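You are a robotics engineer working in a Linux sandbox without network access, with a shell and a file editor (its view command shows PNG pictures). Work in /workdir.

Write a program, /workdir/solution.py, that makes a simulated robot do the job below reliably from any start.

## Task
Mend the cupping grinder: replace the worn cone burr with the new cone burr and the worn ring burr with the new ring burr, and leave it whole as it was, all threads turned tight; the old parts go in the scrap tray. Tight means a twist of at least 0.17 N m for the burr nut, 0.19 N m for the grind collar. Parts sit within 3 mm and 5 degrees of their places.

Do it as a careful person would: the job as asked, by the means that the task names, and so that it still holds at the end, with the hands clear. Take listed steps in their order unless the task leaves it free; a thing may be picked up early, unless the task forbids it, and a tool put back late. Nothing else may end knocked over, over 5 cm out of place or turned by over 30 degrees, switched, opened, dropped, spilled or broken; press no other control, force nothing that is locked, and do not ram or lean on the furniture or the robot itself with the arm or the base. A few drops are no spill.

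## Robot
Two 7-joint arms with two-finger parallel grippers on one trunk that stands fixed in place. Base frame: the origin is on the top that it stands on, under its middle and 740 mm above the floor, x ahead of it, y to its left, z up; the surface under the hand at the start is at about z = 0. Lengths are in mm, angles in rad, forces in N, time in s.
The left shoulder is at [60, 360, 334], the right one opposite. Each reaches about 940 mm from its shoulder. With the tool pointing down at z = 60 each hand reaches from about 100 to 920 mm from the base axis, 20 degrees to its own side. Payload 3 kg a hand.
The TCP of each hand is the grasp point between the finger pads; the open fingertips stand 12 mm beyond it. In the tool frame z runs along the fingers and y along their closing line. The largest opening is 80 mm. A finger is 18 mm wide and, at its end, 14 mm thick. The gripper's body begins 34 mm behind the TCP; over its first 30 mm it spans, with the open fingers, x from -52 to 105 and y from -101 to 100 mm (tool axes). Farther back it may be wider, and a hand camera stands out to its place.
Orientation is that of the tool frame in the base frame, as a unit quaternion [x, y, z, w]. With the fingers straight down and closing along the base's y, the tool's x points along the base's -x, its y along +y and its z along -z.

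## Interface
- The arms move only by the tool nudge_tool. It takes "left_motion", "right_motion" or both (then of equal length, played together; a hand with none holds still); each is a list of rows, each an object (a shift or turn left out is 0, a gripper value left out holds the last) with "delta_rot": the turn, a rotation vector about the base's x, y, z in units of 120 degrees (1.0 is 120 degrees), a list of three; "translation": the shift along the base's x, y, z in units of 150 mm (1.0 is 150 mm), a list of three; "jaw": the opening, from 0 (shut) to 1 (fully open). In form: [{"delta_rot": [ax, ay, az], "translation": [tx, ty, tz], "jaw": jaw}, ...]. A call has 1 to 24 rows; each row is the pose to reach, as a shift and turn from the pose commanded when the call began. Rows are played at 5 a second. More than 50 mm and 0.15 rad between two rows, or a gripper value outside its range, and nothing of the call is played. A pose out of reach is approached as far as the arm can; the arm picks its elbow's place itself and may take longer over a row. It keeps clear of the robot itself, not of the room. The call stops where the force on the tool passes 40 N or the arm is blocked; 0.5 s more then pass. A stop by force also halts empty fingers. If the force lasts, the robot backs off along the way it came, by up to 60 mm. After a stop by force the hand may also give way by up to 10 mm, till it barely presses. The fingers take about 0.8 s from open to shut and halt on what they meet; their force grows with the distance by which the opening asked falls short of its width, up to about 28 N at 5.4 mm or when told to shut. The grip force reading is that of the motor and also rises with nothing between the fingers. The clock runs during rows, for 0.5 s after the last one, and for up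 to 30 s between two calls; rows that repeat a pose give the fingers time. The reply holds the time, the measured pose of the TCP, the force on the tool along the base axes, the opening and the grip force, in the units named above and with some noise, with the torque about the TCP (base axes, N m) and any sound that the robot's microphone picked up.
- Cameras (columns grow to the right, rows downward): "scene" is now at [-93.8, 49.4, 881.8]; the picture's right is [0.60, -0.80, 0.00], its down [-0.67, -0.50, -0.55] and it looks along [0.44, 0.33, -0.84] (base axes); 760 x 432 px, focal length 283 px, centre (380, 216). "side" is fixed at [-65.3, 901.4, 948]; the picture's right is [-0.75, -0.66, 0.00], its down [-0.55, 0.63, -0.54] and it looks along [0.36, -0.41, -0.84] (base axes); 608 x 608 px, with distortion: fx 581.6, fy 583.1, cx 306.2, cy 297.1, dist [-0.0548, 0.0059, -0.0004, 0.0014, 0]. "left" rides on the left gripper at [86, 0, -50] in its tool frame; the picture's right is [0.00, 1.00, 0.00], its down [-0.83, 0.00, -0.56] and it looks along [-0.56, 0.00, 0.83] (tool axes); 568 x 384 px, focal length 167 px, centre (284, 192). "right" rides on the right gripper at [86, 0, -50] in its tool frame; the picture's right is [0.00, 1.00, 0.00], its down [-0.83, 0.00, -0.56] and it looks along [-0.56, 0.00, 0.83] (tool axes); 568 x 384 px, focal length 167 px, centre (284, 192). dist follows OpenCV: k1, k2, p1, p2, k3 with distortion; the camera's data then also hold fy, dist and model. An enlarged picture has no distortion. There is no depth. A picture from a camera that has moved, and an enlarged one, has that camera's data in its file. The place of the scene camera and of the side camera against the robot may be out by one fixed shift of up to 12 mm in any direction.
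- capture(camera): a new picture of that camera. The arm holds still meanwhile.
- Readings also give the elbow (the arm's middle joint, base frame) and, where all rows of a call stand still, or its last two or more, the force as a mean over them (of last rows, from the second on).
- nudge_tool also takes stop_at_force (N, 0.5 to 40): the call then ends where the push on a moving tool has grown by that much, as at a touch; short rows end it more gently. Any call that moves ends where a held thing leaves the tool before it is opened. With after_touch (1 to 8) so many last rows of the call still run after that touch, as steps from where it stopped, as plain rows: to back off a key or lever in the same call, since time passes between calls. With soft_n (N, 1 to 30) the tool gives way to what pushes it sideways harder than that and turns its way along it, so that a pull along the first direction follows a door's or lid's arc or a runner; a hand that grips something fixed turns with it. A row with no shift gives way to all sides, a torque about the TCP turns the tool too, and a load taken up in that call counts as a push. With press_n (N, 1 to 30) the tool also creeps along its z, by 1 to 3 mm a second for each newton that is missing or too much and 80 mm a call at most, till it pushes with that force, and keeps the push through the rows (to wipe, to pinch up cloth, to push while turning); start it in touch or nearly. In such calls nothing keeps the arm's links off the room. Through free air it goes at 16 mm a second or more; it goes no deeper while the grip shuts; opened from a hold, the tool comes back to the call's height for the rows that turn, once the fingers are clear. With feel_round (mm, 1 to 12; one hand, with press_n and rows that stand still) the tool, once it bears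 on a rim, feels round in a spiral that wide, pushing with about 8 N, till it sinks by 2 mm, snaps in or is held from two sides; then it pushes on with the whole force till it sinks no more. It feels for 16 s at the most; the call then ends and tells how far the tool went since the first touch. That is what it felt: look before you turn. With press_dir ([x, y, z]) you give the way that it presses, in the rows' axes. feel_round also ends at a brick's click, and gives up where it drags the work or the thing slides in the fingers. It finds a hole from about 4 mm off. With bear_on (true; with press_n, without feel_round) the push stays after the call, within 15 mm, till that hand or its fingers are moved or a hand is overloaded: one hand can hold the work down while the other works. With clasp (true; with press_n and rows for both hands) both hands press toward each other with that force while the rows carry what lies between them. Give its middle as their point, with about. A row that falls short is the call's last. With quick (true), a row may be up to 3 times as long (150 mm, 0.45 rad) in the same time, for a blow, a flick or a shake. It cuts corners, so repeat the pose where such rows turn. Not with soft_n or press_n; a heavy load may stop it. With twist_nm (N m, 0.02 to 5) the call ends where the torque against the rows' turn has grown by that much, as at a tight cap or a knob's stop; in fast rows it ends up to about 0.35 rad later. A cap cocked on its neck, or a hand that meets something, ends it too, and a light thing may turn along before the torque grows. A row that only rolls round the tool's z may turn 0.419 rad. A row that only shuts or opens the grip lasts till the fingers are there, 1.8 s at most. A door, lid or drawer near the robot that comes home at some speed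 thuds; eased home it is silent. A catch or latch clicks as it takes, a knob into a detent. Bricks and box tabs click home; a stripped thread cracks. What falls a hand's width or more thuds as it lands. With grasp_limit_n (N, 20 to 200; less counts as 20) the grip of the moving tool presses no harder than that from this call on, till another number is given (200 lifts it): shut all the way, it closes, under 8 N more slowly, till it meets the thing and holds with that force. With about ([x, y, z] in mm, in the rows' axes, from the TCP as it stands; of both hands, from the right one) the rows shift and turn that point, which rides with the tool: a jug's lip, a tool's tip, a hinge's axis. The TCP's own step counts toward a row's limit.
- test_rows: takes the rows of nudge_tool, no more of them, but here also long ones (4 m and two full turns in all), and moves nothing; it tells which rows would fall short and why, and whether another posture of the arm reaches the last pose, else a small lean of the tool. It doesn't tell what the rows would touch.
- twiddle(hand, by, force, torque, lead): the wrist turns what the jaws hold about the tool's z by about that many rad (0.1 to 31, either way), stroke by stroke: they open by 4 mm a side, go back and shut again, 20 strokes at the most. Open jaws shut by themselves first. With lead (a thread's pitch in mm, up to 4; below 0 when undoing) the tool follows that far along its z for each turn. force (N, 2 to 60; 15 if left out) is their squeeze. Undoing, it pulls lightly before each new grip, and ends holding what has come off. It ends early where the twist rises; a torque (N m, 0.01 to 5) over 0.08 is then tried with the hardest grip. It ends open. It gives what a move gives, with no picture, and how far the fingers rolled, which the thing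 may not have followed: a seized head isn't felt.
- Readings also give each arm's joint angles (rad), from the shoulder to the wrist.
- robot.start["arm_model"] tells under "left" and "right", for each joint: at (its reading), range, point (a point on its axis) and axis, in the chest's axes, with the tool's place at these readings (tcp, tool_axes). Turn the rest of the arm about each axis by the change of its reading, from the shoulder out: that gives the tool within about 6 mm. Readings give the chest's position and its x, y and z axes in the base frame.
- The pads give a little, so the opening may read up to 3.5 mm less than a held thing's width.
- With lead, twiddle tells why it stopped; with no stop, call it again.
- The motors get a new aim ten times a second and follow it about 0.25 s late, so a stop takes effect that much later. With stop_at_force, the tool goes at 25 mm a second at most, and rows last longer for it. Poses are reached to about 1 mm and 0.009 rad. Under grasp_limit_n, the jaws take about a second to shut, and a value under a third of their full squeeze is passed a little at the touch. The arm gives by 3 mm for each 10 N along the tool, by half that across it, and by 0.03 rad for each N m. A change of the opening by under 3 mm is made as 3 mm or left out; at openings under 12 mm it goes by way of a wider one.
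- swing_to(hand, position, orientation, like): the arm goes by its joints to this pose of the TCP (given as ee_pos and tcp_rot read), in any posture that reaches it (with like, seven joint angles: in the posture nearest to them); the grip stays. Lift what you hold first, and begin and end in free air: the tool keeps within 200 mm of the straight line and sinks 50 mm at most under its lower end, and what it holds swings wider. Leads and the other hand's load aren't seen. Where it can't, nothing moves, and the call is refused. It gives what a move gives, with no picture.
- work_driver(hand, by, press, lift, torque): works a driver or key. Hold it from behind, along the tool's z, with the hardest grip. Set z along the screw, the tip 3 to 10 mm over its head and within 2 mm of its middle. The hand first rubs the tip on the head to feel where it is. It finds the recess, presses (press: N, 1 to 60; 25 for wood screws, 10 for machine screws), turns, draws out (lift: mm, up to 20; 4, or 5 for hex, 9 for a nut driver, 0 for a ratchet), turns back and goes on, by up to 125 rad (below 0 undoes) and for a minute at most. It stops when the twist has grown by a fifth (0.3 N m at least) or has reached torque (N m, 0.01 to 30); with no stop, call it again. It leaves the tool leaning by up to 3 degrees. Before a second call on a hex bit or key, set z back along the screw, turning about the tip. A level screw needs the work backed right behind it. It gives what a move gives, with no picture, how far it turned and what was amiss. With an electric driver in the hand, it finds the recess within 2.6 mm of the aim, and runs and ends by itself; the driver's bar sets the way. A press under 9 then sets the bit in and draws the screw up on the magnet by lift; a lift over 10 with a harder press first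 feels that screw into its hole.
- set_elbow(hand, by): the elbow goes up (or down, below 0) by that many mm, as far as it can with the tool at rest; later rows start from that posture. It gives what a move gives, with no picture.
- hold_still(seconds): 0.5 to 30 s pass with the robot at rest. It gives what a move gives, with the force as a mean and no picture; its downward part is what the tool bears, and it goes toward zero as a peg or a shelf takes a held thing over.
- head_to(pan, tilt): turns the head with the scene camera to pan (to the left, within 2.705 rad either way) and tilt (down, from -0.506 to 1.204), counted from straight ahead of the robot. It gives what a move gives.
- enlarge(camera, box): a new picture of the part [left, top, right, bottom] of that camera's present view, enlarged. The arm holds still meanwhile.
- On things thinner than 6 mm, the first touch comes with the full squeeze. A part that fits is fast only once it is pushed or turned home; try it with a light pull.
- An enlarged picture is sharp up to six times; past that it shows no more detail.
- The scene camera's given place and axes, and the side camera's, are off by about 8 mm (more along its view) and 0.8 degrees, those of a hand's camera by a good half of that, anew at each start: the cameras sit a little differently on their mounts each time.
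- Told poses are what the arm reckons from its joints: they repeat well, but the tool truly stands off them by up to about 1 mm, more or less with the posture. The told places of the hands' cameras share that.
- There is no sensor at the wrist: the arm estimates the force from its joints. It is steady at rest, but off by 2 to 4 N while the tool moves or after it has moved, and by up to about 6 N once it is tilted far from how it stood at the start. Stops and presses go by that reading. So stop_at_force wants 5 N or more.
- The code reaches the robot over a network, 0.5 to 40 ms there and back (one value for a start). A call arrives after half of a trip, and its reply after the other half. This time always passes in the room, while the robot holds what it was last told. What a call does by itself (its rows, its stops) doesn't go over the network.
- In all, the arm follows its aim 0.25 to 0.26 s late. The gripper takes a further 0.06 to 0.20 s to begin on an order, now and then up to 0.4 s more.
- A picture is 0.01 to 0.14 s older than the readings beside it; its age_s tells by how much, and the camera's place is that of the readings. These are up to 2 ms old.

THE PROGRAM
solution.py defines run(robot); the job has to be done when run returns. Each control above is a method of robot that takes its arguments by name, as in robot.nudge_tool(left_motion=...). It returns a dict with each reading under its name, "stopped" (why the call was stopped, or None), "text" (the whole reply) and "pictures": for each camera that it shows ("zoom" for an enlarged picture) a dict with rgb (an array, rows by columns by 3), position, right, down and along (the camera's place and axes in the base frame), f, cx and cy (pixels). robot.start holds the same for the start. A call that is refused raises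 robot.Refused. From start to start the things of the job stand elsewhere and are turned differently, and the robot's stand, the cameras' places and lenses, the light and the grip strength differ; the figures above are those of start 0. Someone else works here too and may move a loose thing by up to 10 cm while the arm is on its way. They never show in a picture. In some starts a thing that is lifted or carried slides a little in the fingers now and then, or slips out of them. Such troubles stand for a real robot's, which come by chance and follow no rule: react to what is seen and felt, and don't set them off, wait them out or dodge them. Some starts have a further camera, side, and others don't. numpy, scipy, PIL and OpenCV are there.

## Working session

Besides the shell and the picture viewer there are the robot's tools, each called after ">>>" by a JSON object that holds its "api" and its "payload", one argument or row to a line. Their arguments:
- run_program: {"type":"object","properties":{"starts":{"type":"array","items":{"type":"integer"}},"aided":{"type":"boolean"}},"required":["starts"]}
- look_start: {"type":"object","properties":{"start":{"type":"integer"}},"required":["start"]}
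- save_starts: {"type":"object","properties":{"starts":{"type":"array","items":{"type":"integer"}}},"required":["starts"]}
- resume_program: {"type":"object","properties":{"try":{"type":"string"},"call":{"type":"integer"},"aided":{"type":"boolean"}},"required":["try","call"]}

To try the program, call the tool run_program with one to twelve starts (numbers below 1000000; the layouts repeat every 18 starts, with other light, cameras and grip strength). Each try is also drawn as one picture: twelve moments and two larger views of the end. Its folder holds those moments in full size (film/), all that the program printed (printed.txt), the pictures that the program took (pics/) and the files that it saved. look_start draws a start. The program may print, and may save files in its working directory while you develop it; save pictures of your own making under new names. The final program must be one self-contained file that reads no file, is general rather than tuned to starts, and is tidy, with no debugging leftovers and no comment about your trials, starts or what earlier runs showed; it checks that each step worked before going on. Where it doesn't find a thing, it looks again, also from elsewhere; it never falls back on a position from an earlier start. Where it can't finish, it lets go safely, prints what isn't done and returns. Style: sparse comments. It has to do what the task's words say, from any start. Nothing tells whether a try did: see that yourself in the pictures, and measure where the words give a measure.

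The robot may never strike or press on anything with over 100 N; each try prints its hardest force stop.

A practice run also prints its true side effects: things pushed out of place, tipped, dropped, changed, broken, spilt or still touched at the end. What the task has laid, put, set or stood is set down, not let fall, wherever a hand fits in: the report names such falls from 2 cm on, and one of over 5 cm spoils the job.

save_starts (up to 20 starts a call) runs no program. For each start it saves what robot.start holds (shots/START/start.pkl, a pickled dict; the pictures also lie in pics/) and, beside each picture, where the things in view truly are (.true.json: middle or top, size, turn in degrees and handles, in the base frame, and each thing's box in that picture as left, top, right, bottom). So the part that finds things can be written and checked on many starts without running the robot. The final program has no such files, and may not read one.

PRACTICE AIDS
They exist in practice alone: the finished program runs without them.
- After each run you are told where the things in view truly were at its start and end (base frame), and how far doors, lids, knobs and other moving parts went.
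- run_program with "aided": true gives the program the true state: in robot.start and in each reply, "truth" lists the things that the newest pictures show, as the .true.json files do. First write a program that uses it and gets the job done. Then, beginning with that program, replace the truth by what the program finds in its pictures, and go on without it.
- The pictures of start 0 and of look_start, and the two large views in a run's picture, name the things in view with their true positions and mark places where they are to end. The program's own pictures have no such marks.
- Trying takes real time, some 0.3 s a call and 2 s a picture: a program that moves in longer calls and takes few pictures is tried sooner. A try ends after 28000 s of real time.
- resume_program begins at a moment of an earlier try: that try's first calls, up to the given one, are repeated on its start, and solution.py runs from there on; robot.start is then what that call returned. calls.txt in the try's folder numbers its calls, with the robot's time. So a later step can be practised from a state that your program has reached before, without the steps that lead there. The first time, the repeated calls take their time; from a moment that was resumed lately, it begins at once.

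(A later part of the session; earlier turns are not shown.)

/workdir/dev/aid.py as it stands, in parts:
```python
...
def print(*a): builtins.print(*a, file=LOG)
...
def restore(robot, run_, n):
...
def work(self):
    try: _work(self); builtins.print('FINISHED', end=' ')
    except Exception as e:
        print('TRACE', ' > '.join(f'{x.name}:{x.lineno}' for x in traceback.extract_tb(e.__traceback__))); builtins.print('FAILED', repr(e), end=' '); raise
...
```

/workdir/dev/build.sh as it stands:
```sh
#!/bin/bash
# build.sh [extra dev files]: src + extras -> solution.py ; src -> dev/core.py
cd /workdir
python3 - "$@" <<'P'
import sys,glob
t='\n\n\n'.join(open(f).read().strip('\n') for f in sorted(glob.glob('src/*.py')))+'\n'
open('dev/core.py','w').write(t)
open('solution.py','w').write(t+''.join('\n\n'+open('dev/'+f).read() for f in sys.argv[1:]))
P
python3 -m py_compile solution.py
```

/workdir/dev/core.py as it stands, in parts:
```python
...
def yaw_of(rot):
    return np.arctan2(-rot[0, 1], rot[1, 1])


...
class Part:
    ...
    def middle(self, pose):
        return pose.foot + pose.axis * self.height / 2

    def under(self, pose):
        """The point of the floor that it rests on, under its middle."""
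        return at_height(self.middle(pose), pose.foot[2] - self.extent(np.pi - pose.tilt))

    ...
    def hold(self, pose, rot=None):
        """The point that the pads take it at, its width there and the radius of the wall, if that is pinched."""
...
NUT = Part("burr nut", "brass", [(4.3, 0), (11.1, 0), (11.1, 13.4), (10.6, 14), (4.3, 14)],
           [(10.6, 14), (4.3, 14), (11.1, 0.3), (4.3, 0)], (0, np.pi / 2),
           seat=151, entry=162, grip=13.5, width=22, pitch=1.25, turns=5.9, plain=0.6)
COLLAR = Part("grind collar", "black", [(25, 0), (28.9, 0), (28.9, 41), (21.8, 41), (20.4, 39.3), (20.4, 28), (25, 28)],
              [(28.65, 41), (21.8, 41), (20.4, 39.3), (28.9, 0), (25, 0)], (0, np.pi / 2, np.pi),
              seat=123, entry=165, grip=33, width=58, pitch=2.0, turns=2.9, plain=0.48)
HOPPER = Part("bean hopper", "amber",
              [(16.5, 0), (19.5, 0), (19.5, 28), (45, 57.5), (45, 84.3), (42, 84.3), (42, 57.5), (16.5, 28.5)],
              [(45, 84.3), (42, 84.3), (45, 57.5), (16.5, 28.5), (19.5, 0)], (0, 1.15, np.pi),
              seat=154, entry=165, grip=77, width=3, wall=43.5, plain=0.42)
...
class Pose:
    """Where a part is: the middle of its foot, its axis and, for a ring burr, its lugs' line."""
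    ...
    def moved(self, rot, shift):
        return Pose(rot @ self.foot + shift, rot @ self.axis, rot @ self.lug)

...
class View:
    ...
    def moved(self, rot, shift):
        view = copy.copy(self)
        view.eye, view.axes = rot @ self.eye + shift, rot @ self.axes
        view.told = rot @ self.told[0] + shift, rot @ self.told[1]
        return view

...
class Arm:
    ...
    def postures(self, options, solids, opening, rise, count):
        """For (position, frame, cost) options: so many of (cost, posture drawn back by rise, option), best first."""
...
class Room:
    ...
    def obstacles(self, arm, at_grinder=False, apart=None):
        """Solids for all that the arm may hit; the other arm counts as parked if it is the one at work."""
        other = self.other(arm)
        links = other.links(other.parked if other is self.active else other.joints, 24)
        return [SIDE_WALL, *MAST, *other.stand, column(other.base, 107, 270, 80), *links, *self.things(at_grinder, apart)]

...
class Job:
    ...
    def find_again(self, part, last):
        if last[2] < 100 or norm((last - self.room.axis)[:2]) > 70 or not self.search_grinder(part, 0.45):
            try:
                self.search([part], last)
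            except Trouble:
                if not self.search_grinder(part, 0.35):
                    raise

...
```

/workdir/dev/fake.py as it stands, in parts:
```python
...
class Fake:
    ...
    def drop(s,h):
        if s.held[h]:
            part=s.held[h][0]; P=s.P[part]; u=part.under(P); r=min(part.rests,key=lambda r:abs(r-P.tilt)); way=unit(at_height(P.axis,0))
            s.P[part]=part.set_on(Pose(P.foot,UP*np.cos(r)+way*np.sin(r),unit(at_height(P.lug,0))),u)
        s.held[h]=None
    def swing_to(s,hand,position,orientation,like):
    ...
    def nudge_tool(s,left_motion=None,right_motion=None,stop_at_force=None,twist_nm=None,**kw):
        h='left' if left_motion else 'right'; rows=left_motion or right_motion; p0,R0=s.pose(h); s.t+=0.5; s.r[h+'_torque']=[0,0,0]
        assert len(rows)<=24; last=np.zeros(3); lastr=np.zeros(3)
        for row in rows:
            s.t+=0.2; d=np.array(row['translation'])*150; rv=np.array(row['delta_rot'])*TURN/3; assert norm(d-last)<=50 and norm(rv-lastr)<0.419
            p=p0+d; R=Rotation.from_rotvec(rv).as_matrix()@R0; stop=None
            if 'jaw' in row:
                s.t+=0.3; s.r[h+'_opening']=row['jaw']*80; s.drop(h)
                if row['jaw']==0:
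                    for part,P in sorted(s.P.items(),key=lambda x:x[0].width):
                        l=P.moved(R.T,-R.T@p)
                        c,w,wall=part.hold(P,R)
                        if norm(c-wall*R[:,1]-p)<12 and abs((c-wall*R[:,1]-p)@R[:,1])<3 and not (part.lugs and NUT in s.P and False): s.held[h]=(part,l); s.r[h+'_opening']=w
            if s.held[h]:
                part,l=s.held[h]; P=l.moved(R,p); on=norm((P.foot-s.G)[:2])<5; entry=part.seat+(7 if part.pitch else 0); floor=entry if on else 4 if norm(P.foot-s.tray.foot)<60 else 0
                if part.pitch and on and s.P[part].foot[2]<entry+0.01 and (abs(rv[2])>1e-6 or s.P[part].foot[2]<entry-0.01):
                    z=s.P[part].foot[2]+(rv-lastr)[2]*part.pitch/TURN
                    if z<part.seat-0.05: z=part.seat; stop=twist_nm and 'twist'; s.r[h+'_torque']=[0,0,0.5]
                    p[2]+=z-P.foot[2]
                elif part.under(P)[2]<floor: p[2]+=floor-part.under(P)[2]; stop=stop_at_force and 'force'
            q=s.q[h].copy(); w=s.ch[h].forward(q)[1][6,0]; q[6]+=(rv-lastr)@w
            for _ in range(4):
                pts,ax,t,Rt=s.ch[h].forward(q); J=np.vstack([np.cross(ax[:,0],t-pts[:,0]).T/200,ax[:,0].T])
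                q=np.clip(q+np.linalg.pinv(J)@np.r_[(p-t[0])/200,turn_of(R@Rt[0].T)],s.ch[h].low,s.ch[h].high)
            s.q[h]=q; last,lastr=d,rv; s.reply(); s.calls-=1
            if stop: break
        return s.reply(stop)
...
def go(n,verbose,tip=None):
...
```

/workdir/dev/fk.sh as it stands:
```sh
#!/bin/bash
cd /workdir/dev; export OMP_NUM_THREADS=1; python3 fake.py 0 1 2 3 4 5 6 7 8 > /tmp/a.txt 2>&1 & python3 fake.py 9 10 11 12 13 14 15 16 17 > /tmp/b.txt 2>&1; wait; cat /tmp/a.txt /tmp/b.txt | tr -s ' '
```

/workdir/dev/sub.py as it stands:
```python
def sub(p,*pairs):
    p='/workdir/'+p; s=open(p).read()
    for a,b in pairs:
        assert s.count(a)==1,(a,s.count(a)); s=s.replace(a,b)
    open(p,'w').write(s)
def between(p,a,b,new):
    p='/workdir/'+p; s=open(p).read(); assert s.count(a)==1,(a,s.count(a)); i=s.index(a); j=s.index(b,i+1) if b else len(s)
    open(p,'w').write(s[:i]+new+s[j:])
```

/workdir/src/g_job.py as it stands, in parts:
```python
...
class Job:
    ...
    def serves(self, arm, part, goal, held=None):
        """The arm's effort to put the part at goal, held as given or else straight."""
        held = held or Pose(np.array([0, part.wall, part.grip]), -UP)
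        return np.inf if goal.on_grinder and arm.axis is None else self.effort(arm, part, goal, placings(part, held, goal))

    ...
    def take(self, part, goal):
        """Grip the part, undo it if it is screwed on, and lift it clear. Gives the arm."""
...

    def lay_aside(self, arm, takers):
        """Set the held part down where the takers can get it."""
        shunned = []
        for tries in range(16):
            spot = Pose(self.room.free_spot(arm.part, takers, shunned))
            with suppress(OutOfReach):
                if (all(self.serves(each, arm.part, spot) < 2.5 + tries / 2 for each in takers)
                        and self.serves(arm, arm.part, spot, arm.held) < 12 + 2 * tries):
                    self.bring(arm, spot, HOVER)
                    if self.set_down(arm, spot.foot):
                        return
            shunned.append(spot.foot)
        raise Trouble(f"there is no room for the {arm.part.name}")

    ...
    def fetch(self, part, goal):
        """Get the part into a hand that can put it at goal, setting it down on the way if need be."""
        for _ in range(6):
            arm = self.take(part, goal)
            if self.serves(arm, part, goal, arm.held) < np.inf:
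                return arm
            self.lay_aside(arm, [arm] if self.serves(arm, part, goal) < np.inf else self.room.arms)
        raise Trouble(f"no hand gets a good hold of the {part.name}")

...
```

```bash
cd /workdir/dev; cat > t_dbg3.py <<'E'
import fake,core,sys
from fake import *
p0=Arm.travel
def travel(self,options,rise=0.0,opening=None,at_grinder=False,apart=None):
    r=p0(self,options,rise,opening,at_grinder,apart)
    if (self.part or apart) is core.PARTX and ON:
        lean=np.arctan2(r[1][2,0],-r[1][2,2])
        print(self.name,'put' if self.part else 'get',r[0],'yaw %.2f lean %.2f cost %.1f'%(yaw_of(r[1]),lean,r[2]), self.part and 'tilt %.2f'%self.held.moved(r[1],0).tilt, self.part and (self.held.foot,self.held.axis))
        if self.part:
            for l in sorted({round(np.arctan2(o[1][2,0],-o[1][2,2]),2) for o in options}):
                oo=[o for o in options if round(np.arctan2(o[1][2,0],-o[1][2,2]),2)==l]
                k=self.postures(oo,self.room.obstacles(self),opening,rise,1); print('     lean',l,'base %.1f'%min(o[2] for o in oo),'z %.1f'%oo[0][0][2],k and round(k[0][0],1))
            ON.append(1)
            if len(ON)>3: raise SystemExit
    return r
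Arm.travel=travel; ON=[]
i0=Job.install
def install(self,part):
    if part is core.PARTX and not ON: ON.append(1)
    return i0(self,part)
Job.install=install
core.PARTX=getattr(core,sys.argv[2]); n=int(sys.argv[1])
fake.go(n,False,{COLLAR:2,NUT:1,HOPPER:1+int(n)%2})
E
export OMP_NUM_THREADS=1; (python3 t_dbg3.py 4 NUT > /tmp/a.txt 2>&1 & python3 t_dbg3.py 3 NUT > /tmp/b.txt 2>&1; wait); cat /tmp/a.txt /tmp/b.txt
```

```text
left get [436.  280.   13.5] yaw -1.31 lean 0.00 cost 0.0 None None
left get [436.7 280.   15.6] yaw -0.00 lean 0.30 cost 5.4 None None
left get [451.9 305.9  16.3] yaw -2.36 lean 0.80 cost 12.4 None None
left put [438.5 282.5  16.7] yaw -2.36 lean -0.50 cost 3.0 tilt 0.27 (array([ 5.2,  0. , 12.8]), array([-0.7,  0. , -0.7]))
     lean -1.0 base 3.0 z 13.8 []
     lean -0.8 base 0.4 z 13.0 []
     lean -0.77 base 0.0 z 12.8 []
     lean -0.65 base 1.3 z 14.7 []
     lean -0.5 base 3.0 z 16.7 3.8
     lean -0.3 base 5.2 z 18.8 5.5
     lean 0.3 base 24.7 z 20.5 25.5
     lean 0.5 base 22.3 z 19.4 23.1
     lean 0.65 base 20.6 z 18.0 21.4
     lean 0.8 base 18.9 z 16.3 21.6
     lean 1.0 base 21.5 z 16.1 []
     lean 1.2 base 24.3 z 15.3 []
left get [432.1 276.1  16.5] yaw -2.36 lean 0.65 cost 15.4 None None
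left put [437.9 281.9  18.2] yaw -2.36 lean -0.50 cost 4.6 tilt 0.42 (array([ 6.7,  0. , 11.9]), array([-0.8, -0. , -0.6]))
     lean -1.0 base 1.0 z 12.9 []
     lean -0.92 base 0.0 z 12.5 []
     lean -0.8 base 1.3 z 14.4 []
     lean -0.65 base 3.0 z 16.5 []
     lean -0.5 base 4.6 z 18.2 5.2
     lean 0.3 base 22.6 z 19.8 23.4
     lean 0.5 base 20.3 z 18.2 21.1
     lean 0.65 base 18.6 z 16.5 19.5
     lean 0.8 base 20.6 z 16.4 23.3
     lean 1.0 base 23.3 z 15.8 []
left get [432.1 276.1  16.5] yaw -2.36 lean 0.65 cost 15.4 None None
left put [437.9 281.9  18.2] yaw -2.36 lean -0.50 cost 4.6 tilt 0.42 (array([ 6.7,  0. , 11.9]), array([-0.8,  0. , -0.6]))
     lean -1.0 base 1.0 z 12.9 []
     lean -0.92 base 0.0 z 12.5 []
     lean -0.8 base 1.3 z 14.4 []
     lean -0.65 base 3.0 z 16.5 []
     lean -0.5 base 4.6 z 18.2 5.2
     lean 0.3 base 22.6 z 19.8 23.4
     lean 0.5 base 20.3 z 18.2 21.1
     lean 0.65 base 18.6 z 16.5 19.5
     lean 0.8 base 20.6 z 16.4 23.3
     lean 1.0 base 23.3 z 15.8 []
right get [146.  -10.   13.5] yaw 2.88 lean 0.00 cost 0.0 None None
right get [146.5  -9.5  15.6] yaw 0.79 lean 0.30 cost 5.4 None None
right get [165.3  20.3  15.6] yaw -0.46 lean -0.30 cost 35.5 None None
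right put [145.6 110.6  15.6] yaw -1.05 lean -0.30 cost 0.6 tilt 1.57 (array([-2.7,  6.1,  5.6]), array([ 0.5, -0.9, -0.1]))
     lean -1.0 base 4.8 z 15.6 []
     lean -0.8 base 3.5 z 15.9 []
     lean -0.65 base 2.5 z 16.0 []
     lean -0.5 base 1.4 z 16.0 4.9
     lean -0.3 base 0.0 z 15.6 1.2
     lean 0.0 base 1.5 z 16.6 2.8
     lean 0.3 base 3.5 z 16.8 4.6
     lean 0.5 base 4.8 z 16.6 8.9
     lean 0.65 base 5.6 z 16.2 9.5
     lean 0.8 base 6.4 z 15.8 10.7
     lean 1.0 base 7.1 z 15.0 []
left get [141.3 110.   15.6] yaw -3.14 lean 0.30 cost 22.4 None None
left put [401.4 431.2  15.6] yaw 2.88 lean 0.30 cost 16.5 tilt 1.57 (array([9.9, 0. , 7.8]), array([-1. ,  0. , -0.3]))
     lean -1.0 base 0.0 z 15.5 []
     lean -0.8 base 2.2 z 17.5 []
     lean 0.0 base 18.3 z 18.4 20.5
     lean 0.3 base 14.9 z 15.6 16.9
     lean 0.5 base 17.6 z 15.6 19.9
     lean 0.65 base 19.6 z 15.2 22.5
     lean 0.8 base 21.8 z 14.5 25.7
left get [400.4 431.5  16.3] yaw 2.88 lean 0.80 cost 12.4 None None
left put [166.9 -73.4  16.7] yaw 1.83 lean -0.50 cost 3.0 tilt 0.27 (array([ 5.2,  0. , 12.8]), array([-0.7,  0. , -0.7]))
     lean -1.0 base 3.0 z 13.8 []
     lean -0.8 base 0.4 z 13.0 []
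     lean -0.77 base 0.0 z 12.8 []
     lean -0.65 base 1.3 z 14.7 []
     lean -0.5 base 3.0 z 16.7 3.7
     lean -0.3 base 5.2 z 18.8 5.6
     lean 0.3 base 24.8 z 20.5 25.2
     lean 0.5 base 22.3 z 19.4 23.6
     lean 0.65 base 20.6 z 18.0 25.8
     lean 0.8 base 18.9 z 16.3 24.7
     lean 1.0 base 21.6 z 16.1 []
     lean 1.2 base 24.3 z 15.3 []
```

```bash
cd /workdir/dev; python3 - <<'E'
from sub import *
sub('dev/fake.py',("part=s.held[h][0]; P=s.P[part]; u=part.under(P);","part=s.held[h][0]; P=s.P[part]\n            if part.name=='burr nut' and P.tilt>1.6: P=Pose(P.foot+14*P.axis,-P.axis,P.lug)\n            u=part.under(P);"),
("c,w,wall=part.hold(P,R)","c,w,wall=part.hold(P,R)\n                        if part.name=='burr nut' and P.askew: c=part.middle(P)"))
E
export OMP_NUM_THREADS=1; (TIP=1 timeout 570 python3 fake.py 3 4 1 0 > /tmp/a.txt 2>&1 &  (python3 t_dbg3.py 16 COLLAR; TIP=1 timeout 570 python3 fake.py 6 10) > /tmp/b.txt 2>&1; wait); cut -c1-600 /tmp/a.txt /tmp/b.txt
```

```text
3 OK t=832 calls=585 swings=143 cpu=60 survey t=67 lr lid:r [ 486 -210] hopper:r [ 406 -330] collar:r [306 270] ring:r [ 278 -205] nut:r [146 -10] cone:r [ 301 -159] cone:r nut:rL1.4 [146 110] nut:lL1.3F [406 430] nut:lL0.8F [166 -70] nut:l ring:lF collar:rL1.9F [286 230] collar:rL1.1F [286 230] collar:r hopper:rL1.7 [266 210] hopper:rL0.5F [266 210] hopper:r lid:r
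4 OK t=709 calls=517 swings=116 cpu=47 survey t=65 lr lid:r [156 100] hopper:r [216 -60] collar:r [ 536 -180] ring:l [ 350 -178] nut:l [436 280] cone:l [ 329 -226] cone:l nut:lL0.8F [436 280] nut:l ring:r collar:rL1.9 [316 280] collar:rL1.1 [316 280] collar:r hopper:rL0.6 [216 -60] hopper:l lid:lF
1 OK t=752 calls=545 swings=129 cpu=49 survey t=67 lr lid:r [ 406 -170] hopper:r [ 466 -310] collar:r [146 110] ring:r [ 231 -194] nut:r [146 -10] cone:l [ 252 -242] cone:r nut:rL1.3F [326 230] nut:rL1.3 [326 230] nut:r ring:r collar:rL1.9 [306 250] collar:rL0.4F [306 250] collar:r hopper:rL1.7 [306 270] hopper:l lid:l
0 OK t=713 calls=508 swings=117 cpu=42 survey t=75 lr lid:l [496 100] hopper:r [176 100] collar:l [356  40] ring:l [306 225] nut:l [436 200] cone:l [328 178] cone:l nut:lL0.8F [436 200] nut:l ring:l collar:lL1.9 [356  40] collar:lL0.8F [356  40] collar:l hopper:r lid:l
right get [446. -10.  33.] yaw 1.05 lean 0.00 cost 0.0 None None
right get [446. -10.  35.] yaw 2.09 lean -0.50 cost 7.0 None None
right get [466.   20.   37.8] yaw -1.57 lean 1.20 cost 35.8 None None
right put [454.6 -24.9  31.5] yaw 2.09 lean -0.30 cost 1.4 tilt 1.64 (array([ 3. ,  0. , -1.2]), array([-0.9, -0. ,  0.4]))
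     lean -0.8 base 5.1 z 27.6 []
     lean -0.65 base 3.0 z 28.7 6.1
     lean -0.5 base 0.9 z 29.1 2.5
     lean -0.3 base 0.0 z 31.5 1.6
     lean 0.0 base 3.5 z 40.6 5.7
     lean 0.8 base 23.3 z 46.1 23.8
     lean 1.0 base 21.1 z 42.8 21.5
     lean 1.2 base 18.9 z 37.8 20.4
     lean 1.4 base 21.5 z 42.8 []
right get [446. -10.  46.] yaw 0.52 lean -0.30 cost 36.8 None None
right put [446. -10.  46.] yaw 1.57 lean -0.30 cost 0.3 tilt 1.57 (array([  5.1, -20.5,  16.3]), array([ 0.,  1., -0.]))
     lean -1.0 base 1.0 z 42.0 []
     lean -0.8 base 0.8 z 43.9 []
     lean -0.65 base 0.7 z 45.0 1.0
     lean -0.5 base 0.5 z 45.7 0.6
     lean -0.3 base 0.3 z 46.0 0.3
     lean 0.0 base 0.0 z 45.2 2.8
     lean 0.3 base 0.3 z 43.0 6.1
     lean 0.5 base 0.5 z 40.8 5.1
     lean 0.65 base 0.7 z 38.8 5.2
     lean 0.8 base 0.8 z 36.7 6.7
     lean 1.0 base 1.0 z 33.5 7.1
     lean 1.2 base 1.2 z 30.1 []
     lean 1.4 base 1.4 z 26.7 []
right get [446.  -10.   46.8] yaw 0.79 lean -0.50 cost 33.4 None None
right put [446.  -10.   46.8] yaw 0.79 lean -0.50 cost 0.0 tilt 1.57 (array([ -4.1, -14.5,  22.7]), array([ 0.6,  0.7, -0.3]))
     lean -1.0 base 4.8 z 49.8 []
     lean -0.8 base 2.9 z 49.6 4.3
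     lean -0.65 base 1.4 z 48.6 1.6
     lean -0.5 base 0.0 z 46.8 0.1
     lean -0.3 base 1.5 z 49.0 1.9
     lean 0.0 base 3.8 z 49.8 10.4
6 OK t=704 calls=507 swings=109 cpu=44 survey t=65 lr lid:r [356 260] hopper:r [ 416 -300] collar:r [156  80] ring:l [ 211 -181] nut:l [176 -40] cone:l [ 229 -229] cone:lF nut:lL0.8 [176 -40] nut:l ring:l collar:rL1.9 [176 120] collar:rL1.3 [176 120] collar:r hopper:rL0.5 [ 416 -300] hopper:r lid:r
10 OK t=777 calls=557 swings=130 cpu=48 survey t=65 lr lid:r [316 260] hopper:r [ 496 -300] collar:r [156  60] ring:l [ 338 -204] nut:l [176 -80] cone:l [ 318 -156] cone:l nut:lL2.1 [176 -80] nut:lL1.1 [536 340] nut:lL0.8F [176 -80] nut:l ring:lF collar:rL1.9 [176 120] collar:rL1.3 [176 120] collar:r hopper:lL0.3F [ 156 -100] hopper:l lid:lF
```

```bash
cd /workdir/dev; python3 - <<'E'
from sub import *
sub('src/g_job.py',('''    def lay_aside(self, arm, takers):
        """Set the held part down where the takers can get it."""
        shunned = []
''','''    def lay_aside(self, arm, takers, shunned=()):
        """Set the held part down where the takers can get it."""
'''),
('''            shunned.append(spot.foot)
''','''            shunned = (*shunned, spot.foot)
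'''),
('''        for _ in range(6):
            arm = self.take(part, goal)
            if self.serves(arm, part, goal, arm.held) < np.inf:
                return arm
            self.lay_aside(arm, [arm] if self.serves(arm, part, goal) < np.inf else self.room.arms)
''','''        shunned = []
        for _ in range(6):
            arm = self.take(part, goal)
            if self.serves(arm, part, goal, arm.held) < np.inf:
                return arm
            if abs(arm.held.axis[1]) > 0.2:
                shunned.append(arm.position)
            self.lay_aside(arm, [arm] if self.serves(arm, part, goal) < np.inf else self.room.arms, shunned)
'''))
E
cd ..; dev/build.sh aid.py; cd dev; timeout 575 ./fk.sh | cut -c1-330
```

```text
0 OK t=606 calls=426 swings=92 cpu=33 survey t=75 lr lid:l [496 100] hopper:r [176 100] collar:l [356 40] ring:l [306 225] nut:l [436 200] cone:l [328 178] cone:l nut:l ring:l collar:l hopper:r lid:l
1 OK t=583 calls=417 swings=86 cpu=36 survey t=67 lr lid:r [ 406 -170] hopper:r [ 466 -310] collar:r [146 110] ring:r [ 231 -194] nut:r [146 -10] cone:l [ 252 -242] cone:r nut:r ring:r collar:r hopper:r lid:r
2 OK t=617 calls=437 swings=93 cpu=38 survey t=66 lr lid:r [326 250] hopper:r [146 110] collar:r [446 230] ring:r [ 286 -208] nut:r [326 -70] cone:r [ 296 -157] cone:r nut:r ring:lL0.3F [ 146 -110] ring:l collar:l hopper:r lid:r
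3 OK t=574 calls=403 swings=74 cpu=33 survey t=67 lr lid:r [ 486 -210] hopper:r [ 406 -330] collar:r [306 270] ring:r [ 278 -205] nut:r [146 -10] cone:r [ 301 -159] cone:r nut:r ring:r collar:r hopper:r lid:r
4 OK t=569 calls=408 swings=78 cpu=36 survey t=65 lr lid:r [156 100] hopper:r [216 -60] collar:r [ 536 -180] ring:l [ 350 -178] nut:l [436 280] cone:l [ 329 -226] cone:l nut:l ring:r collar:r hopper:r lid:r
5 OK t=624 calls=434 swings=95 cpu=40 survey t=71 lr lid:l [276 -80] hopper:l [396 460] collar:l [176 20] ring:l [ 388 -216] nut:l [396 280] cone:l [ 404 -265] cone:r nut:r ring:lL0.3F [396 280] ring:r collar:r hopper:l lid:l
6 OK t=577 calls=406 swings=79 cpu=34 survey t=65 lr lid:r [356 260] hopper:r [ 416 -300] collar:r [156 80] ring:l [ 211 -181] nut:l [176 -40] cone:l [ 229 -229] cone:lF nut:l ring:l collar:r hopper:r lid:r
7 OK t=577 calls=412 swings=81 cpu=36 survey t=66 lr lid:r [ 376 -100] hopper:r [ 536 -160] collar:r [156 100] ring:r [ 227 -194] nut:r [236 -40] cone:l [ 217 -245] cone:lF nut:l ring:r collar:r hopper:r lid:r
8 OK t=580 calls=412 swings=84 cpu=40 survey t=66 lr lid:r [426 230] hopper:r [ 306 -110] collar:r [146 110] ring:l [ 203 -231] nut:l [166 -70] cone:l [ 174 -274] cone:r nut:rF ring:r collar:r hopper:r lid:r
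9 OK t=580 calls=406 swings=77 cpu=28 survey t=64 lr lid:r [356 180] hopper:r [ 416 -340] collar:r [156 60] ring:l [ 277 -173] nut:l [176 -60] cone:l [ 283 -225] cone:lF nut:l ring:r collar:r hopper:r lid:r
10 OK t=576 calls=408 swings=80 cpu=29 survey t=65 lr lid:r [316 260] hopper:r [ 496 -300] collar:r [156 60] ring:l [ 338 -204] nut:l [176 -80] cone:l [ 318 -156] cone:l nut:l ring:lF collar:r hopper:r lid:r
11 OK t=620 calls=449 swings=97 cpu=36 survey t=86 lr lid:r [236 20] hopper:r [156 120] collar:r [416 60] ring:r [421 -55] nut:r [296 -80] cone:r [ 412 -106] cone:lF nut:l ring:lL0.3F [416 400] ring:l collar:r hopper:r lid:r
12 OK t=578 calls=402 swings=76 cpu=32 survey t=62 lr lid:r [176 60] hopper:r [316 280] collar:r [276 140] ring:r [ 297 -230] nut:r [ 376 -140] cone:l [ 265 -271] cone:l nut:l ring:r collar:r hopper:r lid:r
13 OK t=631 calls=430 swings=104 cpu=54 survey t=65 lr lid:r [ 256 -110] hopper:r [ 396 -290] collar:r [256 190] ring:l [ 127 -200] nut:r [296 290] cone:r [ 150 -246] cone:lF nut:r ring:r collar:r hopper:r lid:rF
14 OK t=576 calls=408 swings=79 cpu=33 survey t=64 lr lid:r [156 110] hopper:r [176 -50] collar:r [416 230] ring:l [ 342 -209] nut:l [296 -90] cone:l [ 373 -250] cone:lF nut:l ring:lF collar:l hopper:l lid:lF
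15 OK t=612 calls=432 swings=90 cpu=32 survey t=65 lr lid:r [156 100] hopper:r [196 -40] collar:r [356 260] ring:r [ 284 -220] nut:r [396 -60] cone:r [ 292 -169] cone:r nut:r ring:lL0.3F [496 300] ring:l collar:r hopper:r lid:r
16 OK t=703 calls=486 swings=124 cpu=55 survey t=95 lr lid:r [326 -10] hopper:r [186 10] collar:r [446 -10] ring:r [253 165] nut:r [346 150] cone:r [243 114] cone:lF [346 90] cone:r nut:r ring:l [346 130] ring:r collar:r hopper:r lid:r
17 OK t=575 calls=409 swings=80 cpu=33 survey t=67 lr lid:r [186 10] hopper:r [ 386 -210] collar:r [326 -10] ring:r [ 239 -173] nut:r [346 290] cone:r [ 257 -125] cone:r nut:r ring:r collar:r hopper:r lid:r
```

```bash
cd /workdir/dev; cat > res.py <<'E'
RUN, STATE, PART = '028_start82', 271, NUT
def main(robot):
    job = restore(robot, RUN, STATE); r = job.room
    for a in r.arms: a.target = a.position, a.rot
    r.active = min(r.arms, key=lambda a: -abs(a.joints - a.parked).max())
    job.survey = lambda: None
    r.poses.pop(PART, None)
    job.find_again(PART, r.active.position)
    job.steps = job.steps[:2]
    job.work()
E
cd ..; dev/build.sh aid.py res.py
```

```text
(no output)
```

>>> {"api": "resume_program", "payload": {
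  "try": "028_start82",
  "call": 284,
  "aided": true
}}

```text
start 82: the program crashed; ended at 1628 s after 912 calls; force stops 0; side effects: burr nut is still touched; picture: runs/029_start82/film.png
truly, at the start (base frame, mm): new cone burr middle [365.0, 124.0, 11.0], turned -67.0 degrees; new ring burr middle [230.0, 135.0, 11.0], turned -27.0 degrees; bean hopper middle [356.0, 0.0, 196.0], turned -90.0 degrees; hopper lid middle [356.0, 0.0, 245.0], turned -90.0 degrees; grind collar middle [356.0, 0.0, 144.0], turned -90.0 degrees; scrap tray top [330.0, -184.0, 4.0], turned -67.0 degrees
truly, at the end (base frame, mm): new cone burr middle [356.0, 0.0, 140.0], turned -11.0 degrees; new ring burr middle [230.0, 135.0, 11.0], turned -27.0 degrees; bean hopper middle [176.0, -120.0, 42.0], turned -122.0 degrees; hopper lid middle [417.0, 340.0, 14.0], turned 73.0 degrees; burr nut middle [356.0, 1.0, 158.0], turned 78.0 degrees; grind collar middle [456.0, -140.0, 21.0], turned -30.0 degrees; worn cone burr middle [319.0, -157.0, 15.0], turned -150.0 degrees; worn ring burr middle [339.0, -207.0, 15.0], turned -120.0 degrees; scrap tray top [330.0, -184.0, 4.0], turned -67.0 degrees; grinder leaflet middle [580.0, 53.0, 133.0], turned -79.0 degrees; scrap tray middle [330.0, -184.0, 11.0], turned -67.0 degrees
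FAILED Trouble('the burr nut does not get tight') 1183 calls, real 2576 #311 something slipped from the right hand; #311 recover burr nut; #527 the burr nut does not get tight; #527 recover burr nut; #554 the burr nut is not between the fingers; #554 recover burr nut; #767 the burr nut does not get tight; #767 recover burr nut; #783 something slipped from the right hand; #783 recover burr nut; #983 the burr nut does not get tight; #983 recover burr nut; #1183 the burr nut does not get tight
Traceback (most recent call last):
  File "solution.py", line 1741, in run
    try: main(robot)
         ~~~~^^^^^^^
  File "solution.py", line 1756, in main
    job.work()
    ~~~~~~~~^^
  File "solution.py", line 1735, in work
    try: _work(self); builtins.print('FINISHED', end=' ')
         ~~~~~^^^^^^
  File "solution.py", line 1602, in work
    self.persist(*self.steps[0])
    ~~~~~~~~~~~~^^^^^^^^^^^^^^^^
  File "solution.py", line 1721, in persist
    return _persist(self, step, part)
  File "solution.py", line 1597, in persist
    return step(part)
  File "solution.py", line 1709, in g
    try: return f(self, *a, **k)
                ~^^^^^^^^^^^^^^^
  File "solution.py", line 1569, in install
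    self.screw_on(arm, part, seat.foot)
    ~~~~~~~~~~~~~^^^^^^^^^^^^^^^^^^^^^^
  File "solution.py", line 1709, in g
    try: return f(self, *a, **k)
                ~^^^^^^^^^^^^^^^
  File "solution.py", line 1483, in screw_on
    raise Trouble(f"the {part.name} does not get tight")
<run_path>.Trouble: the burr nut does not get tight
```

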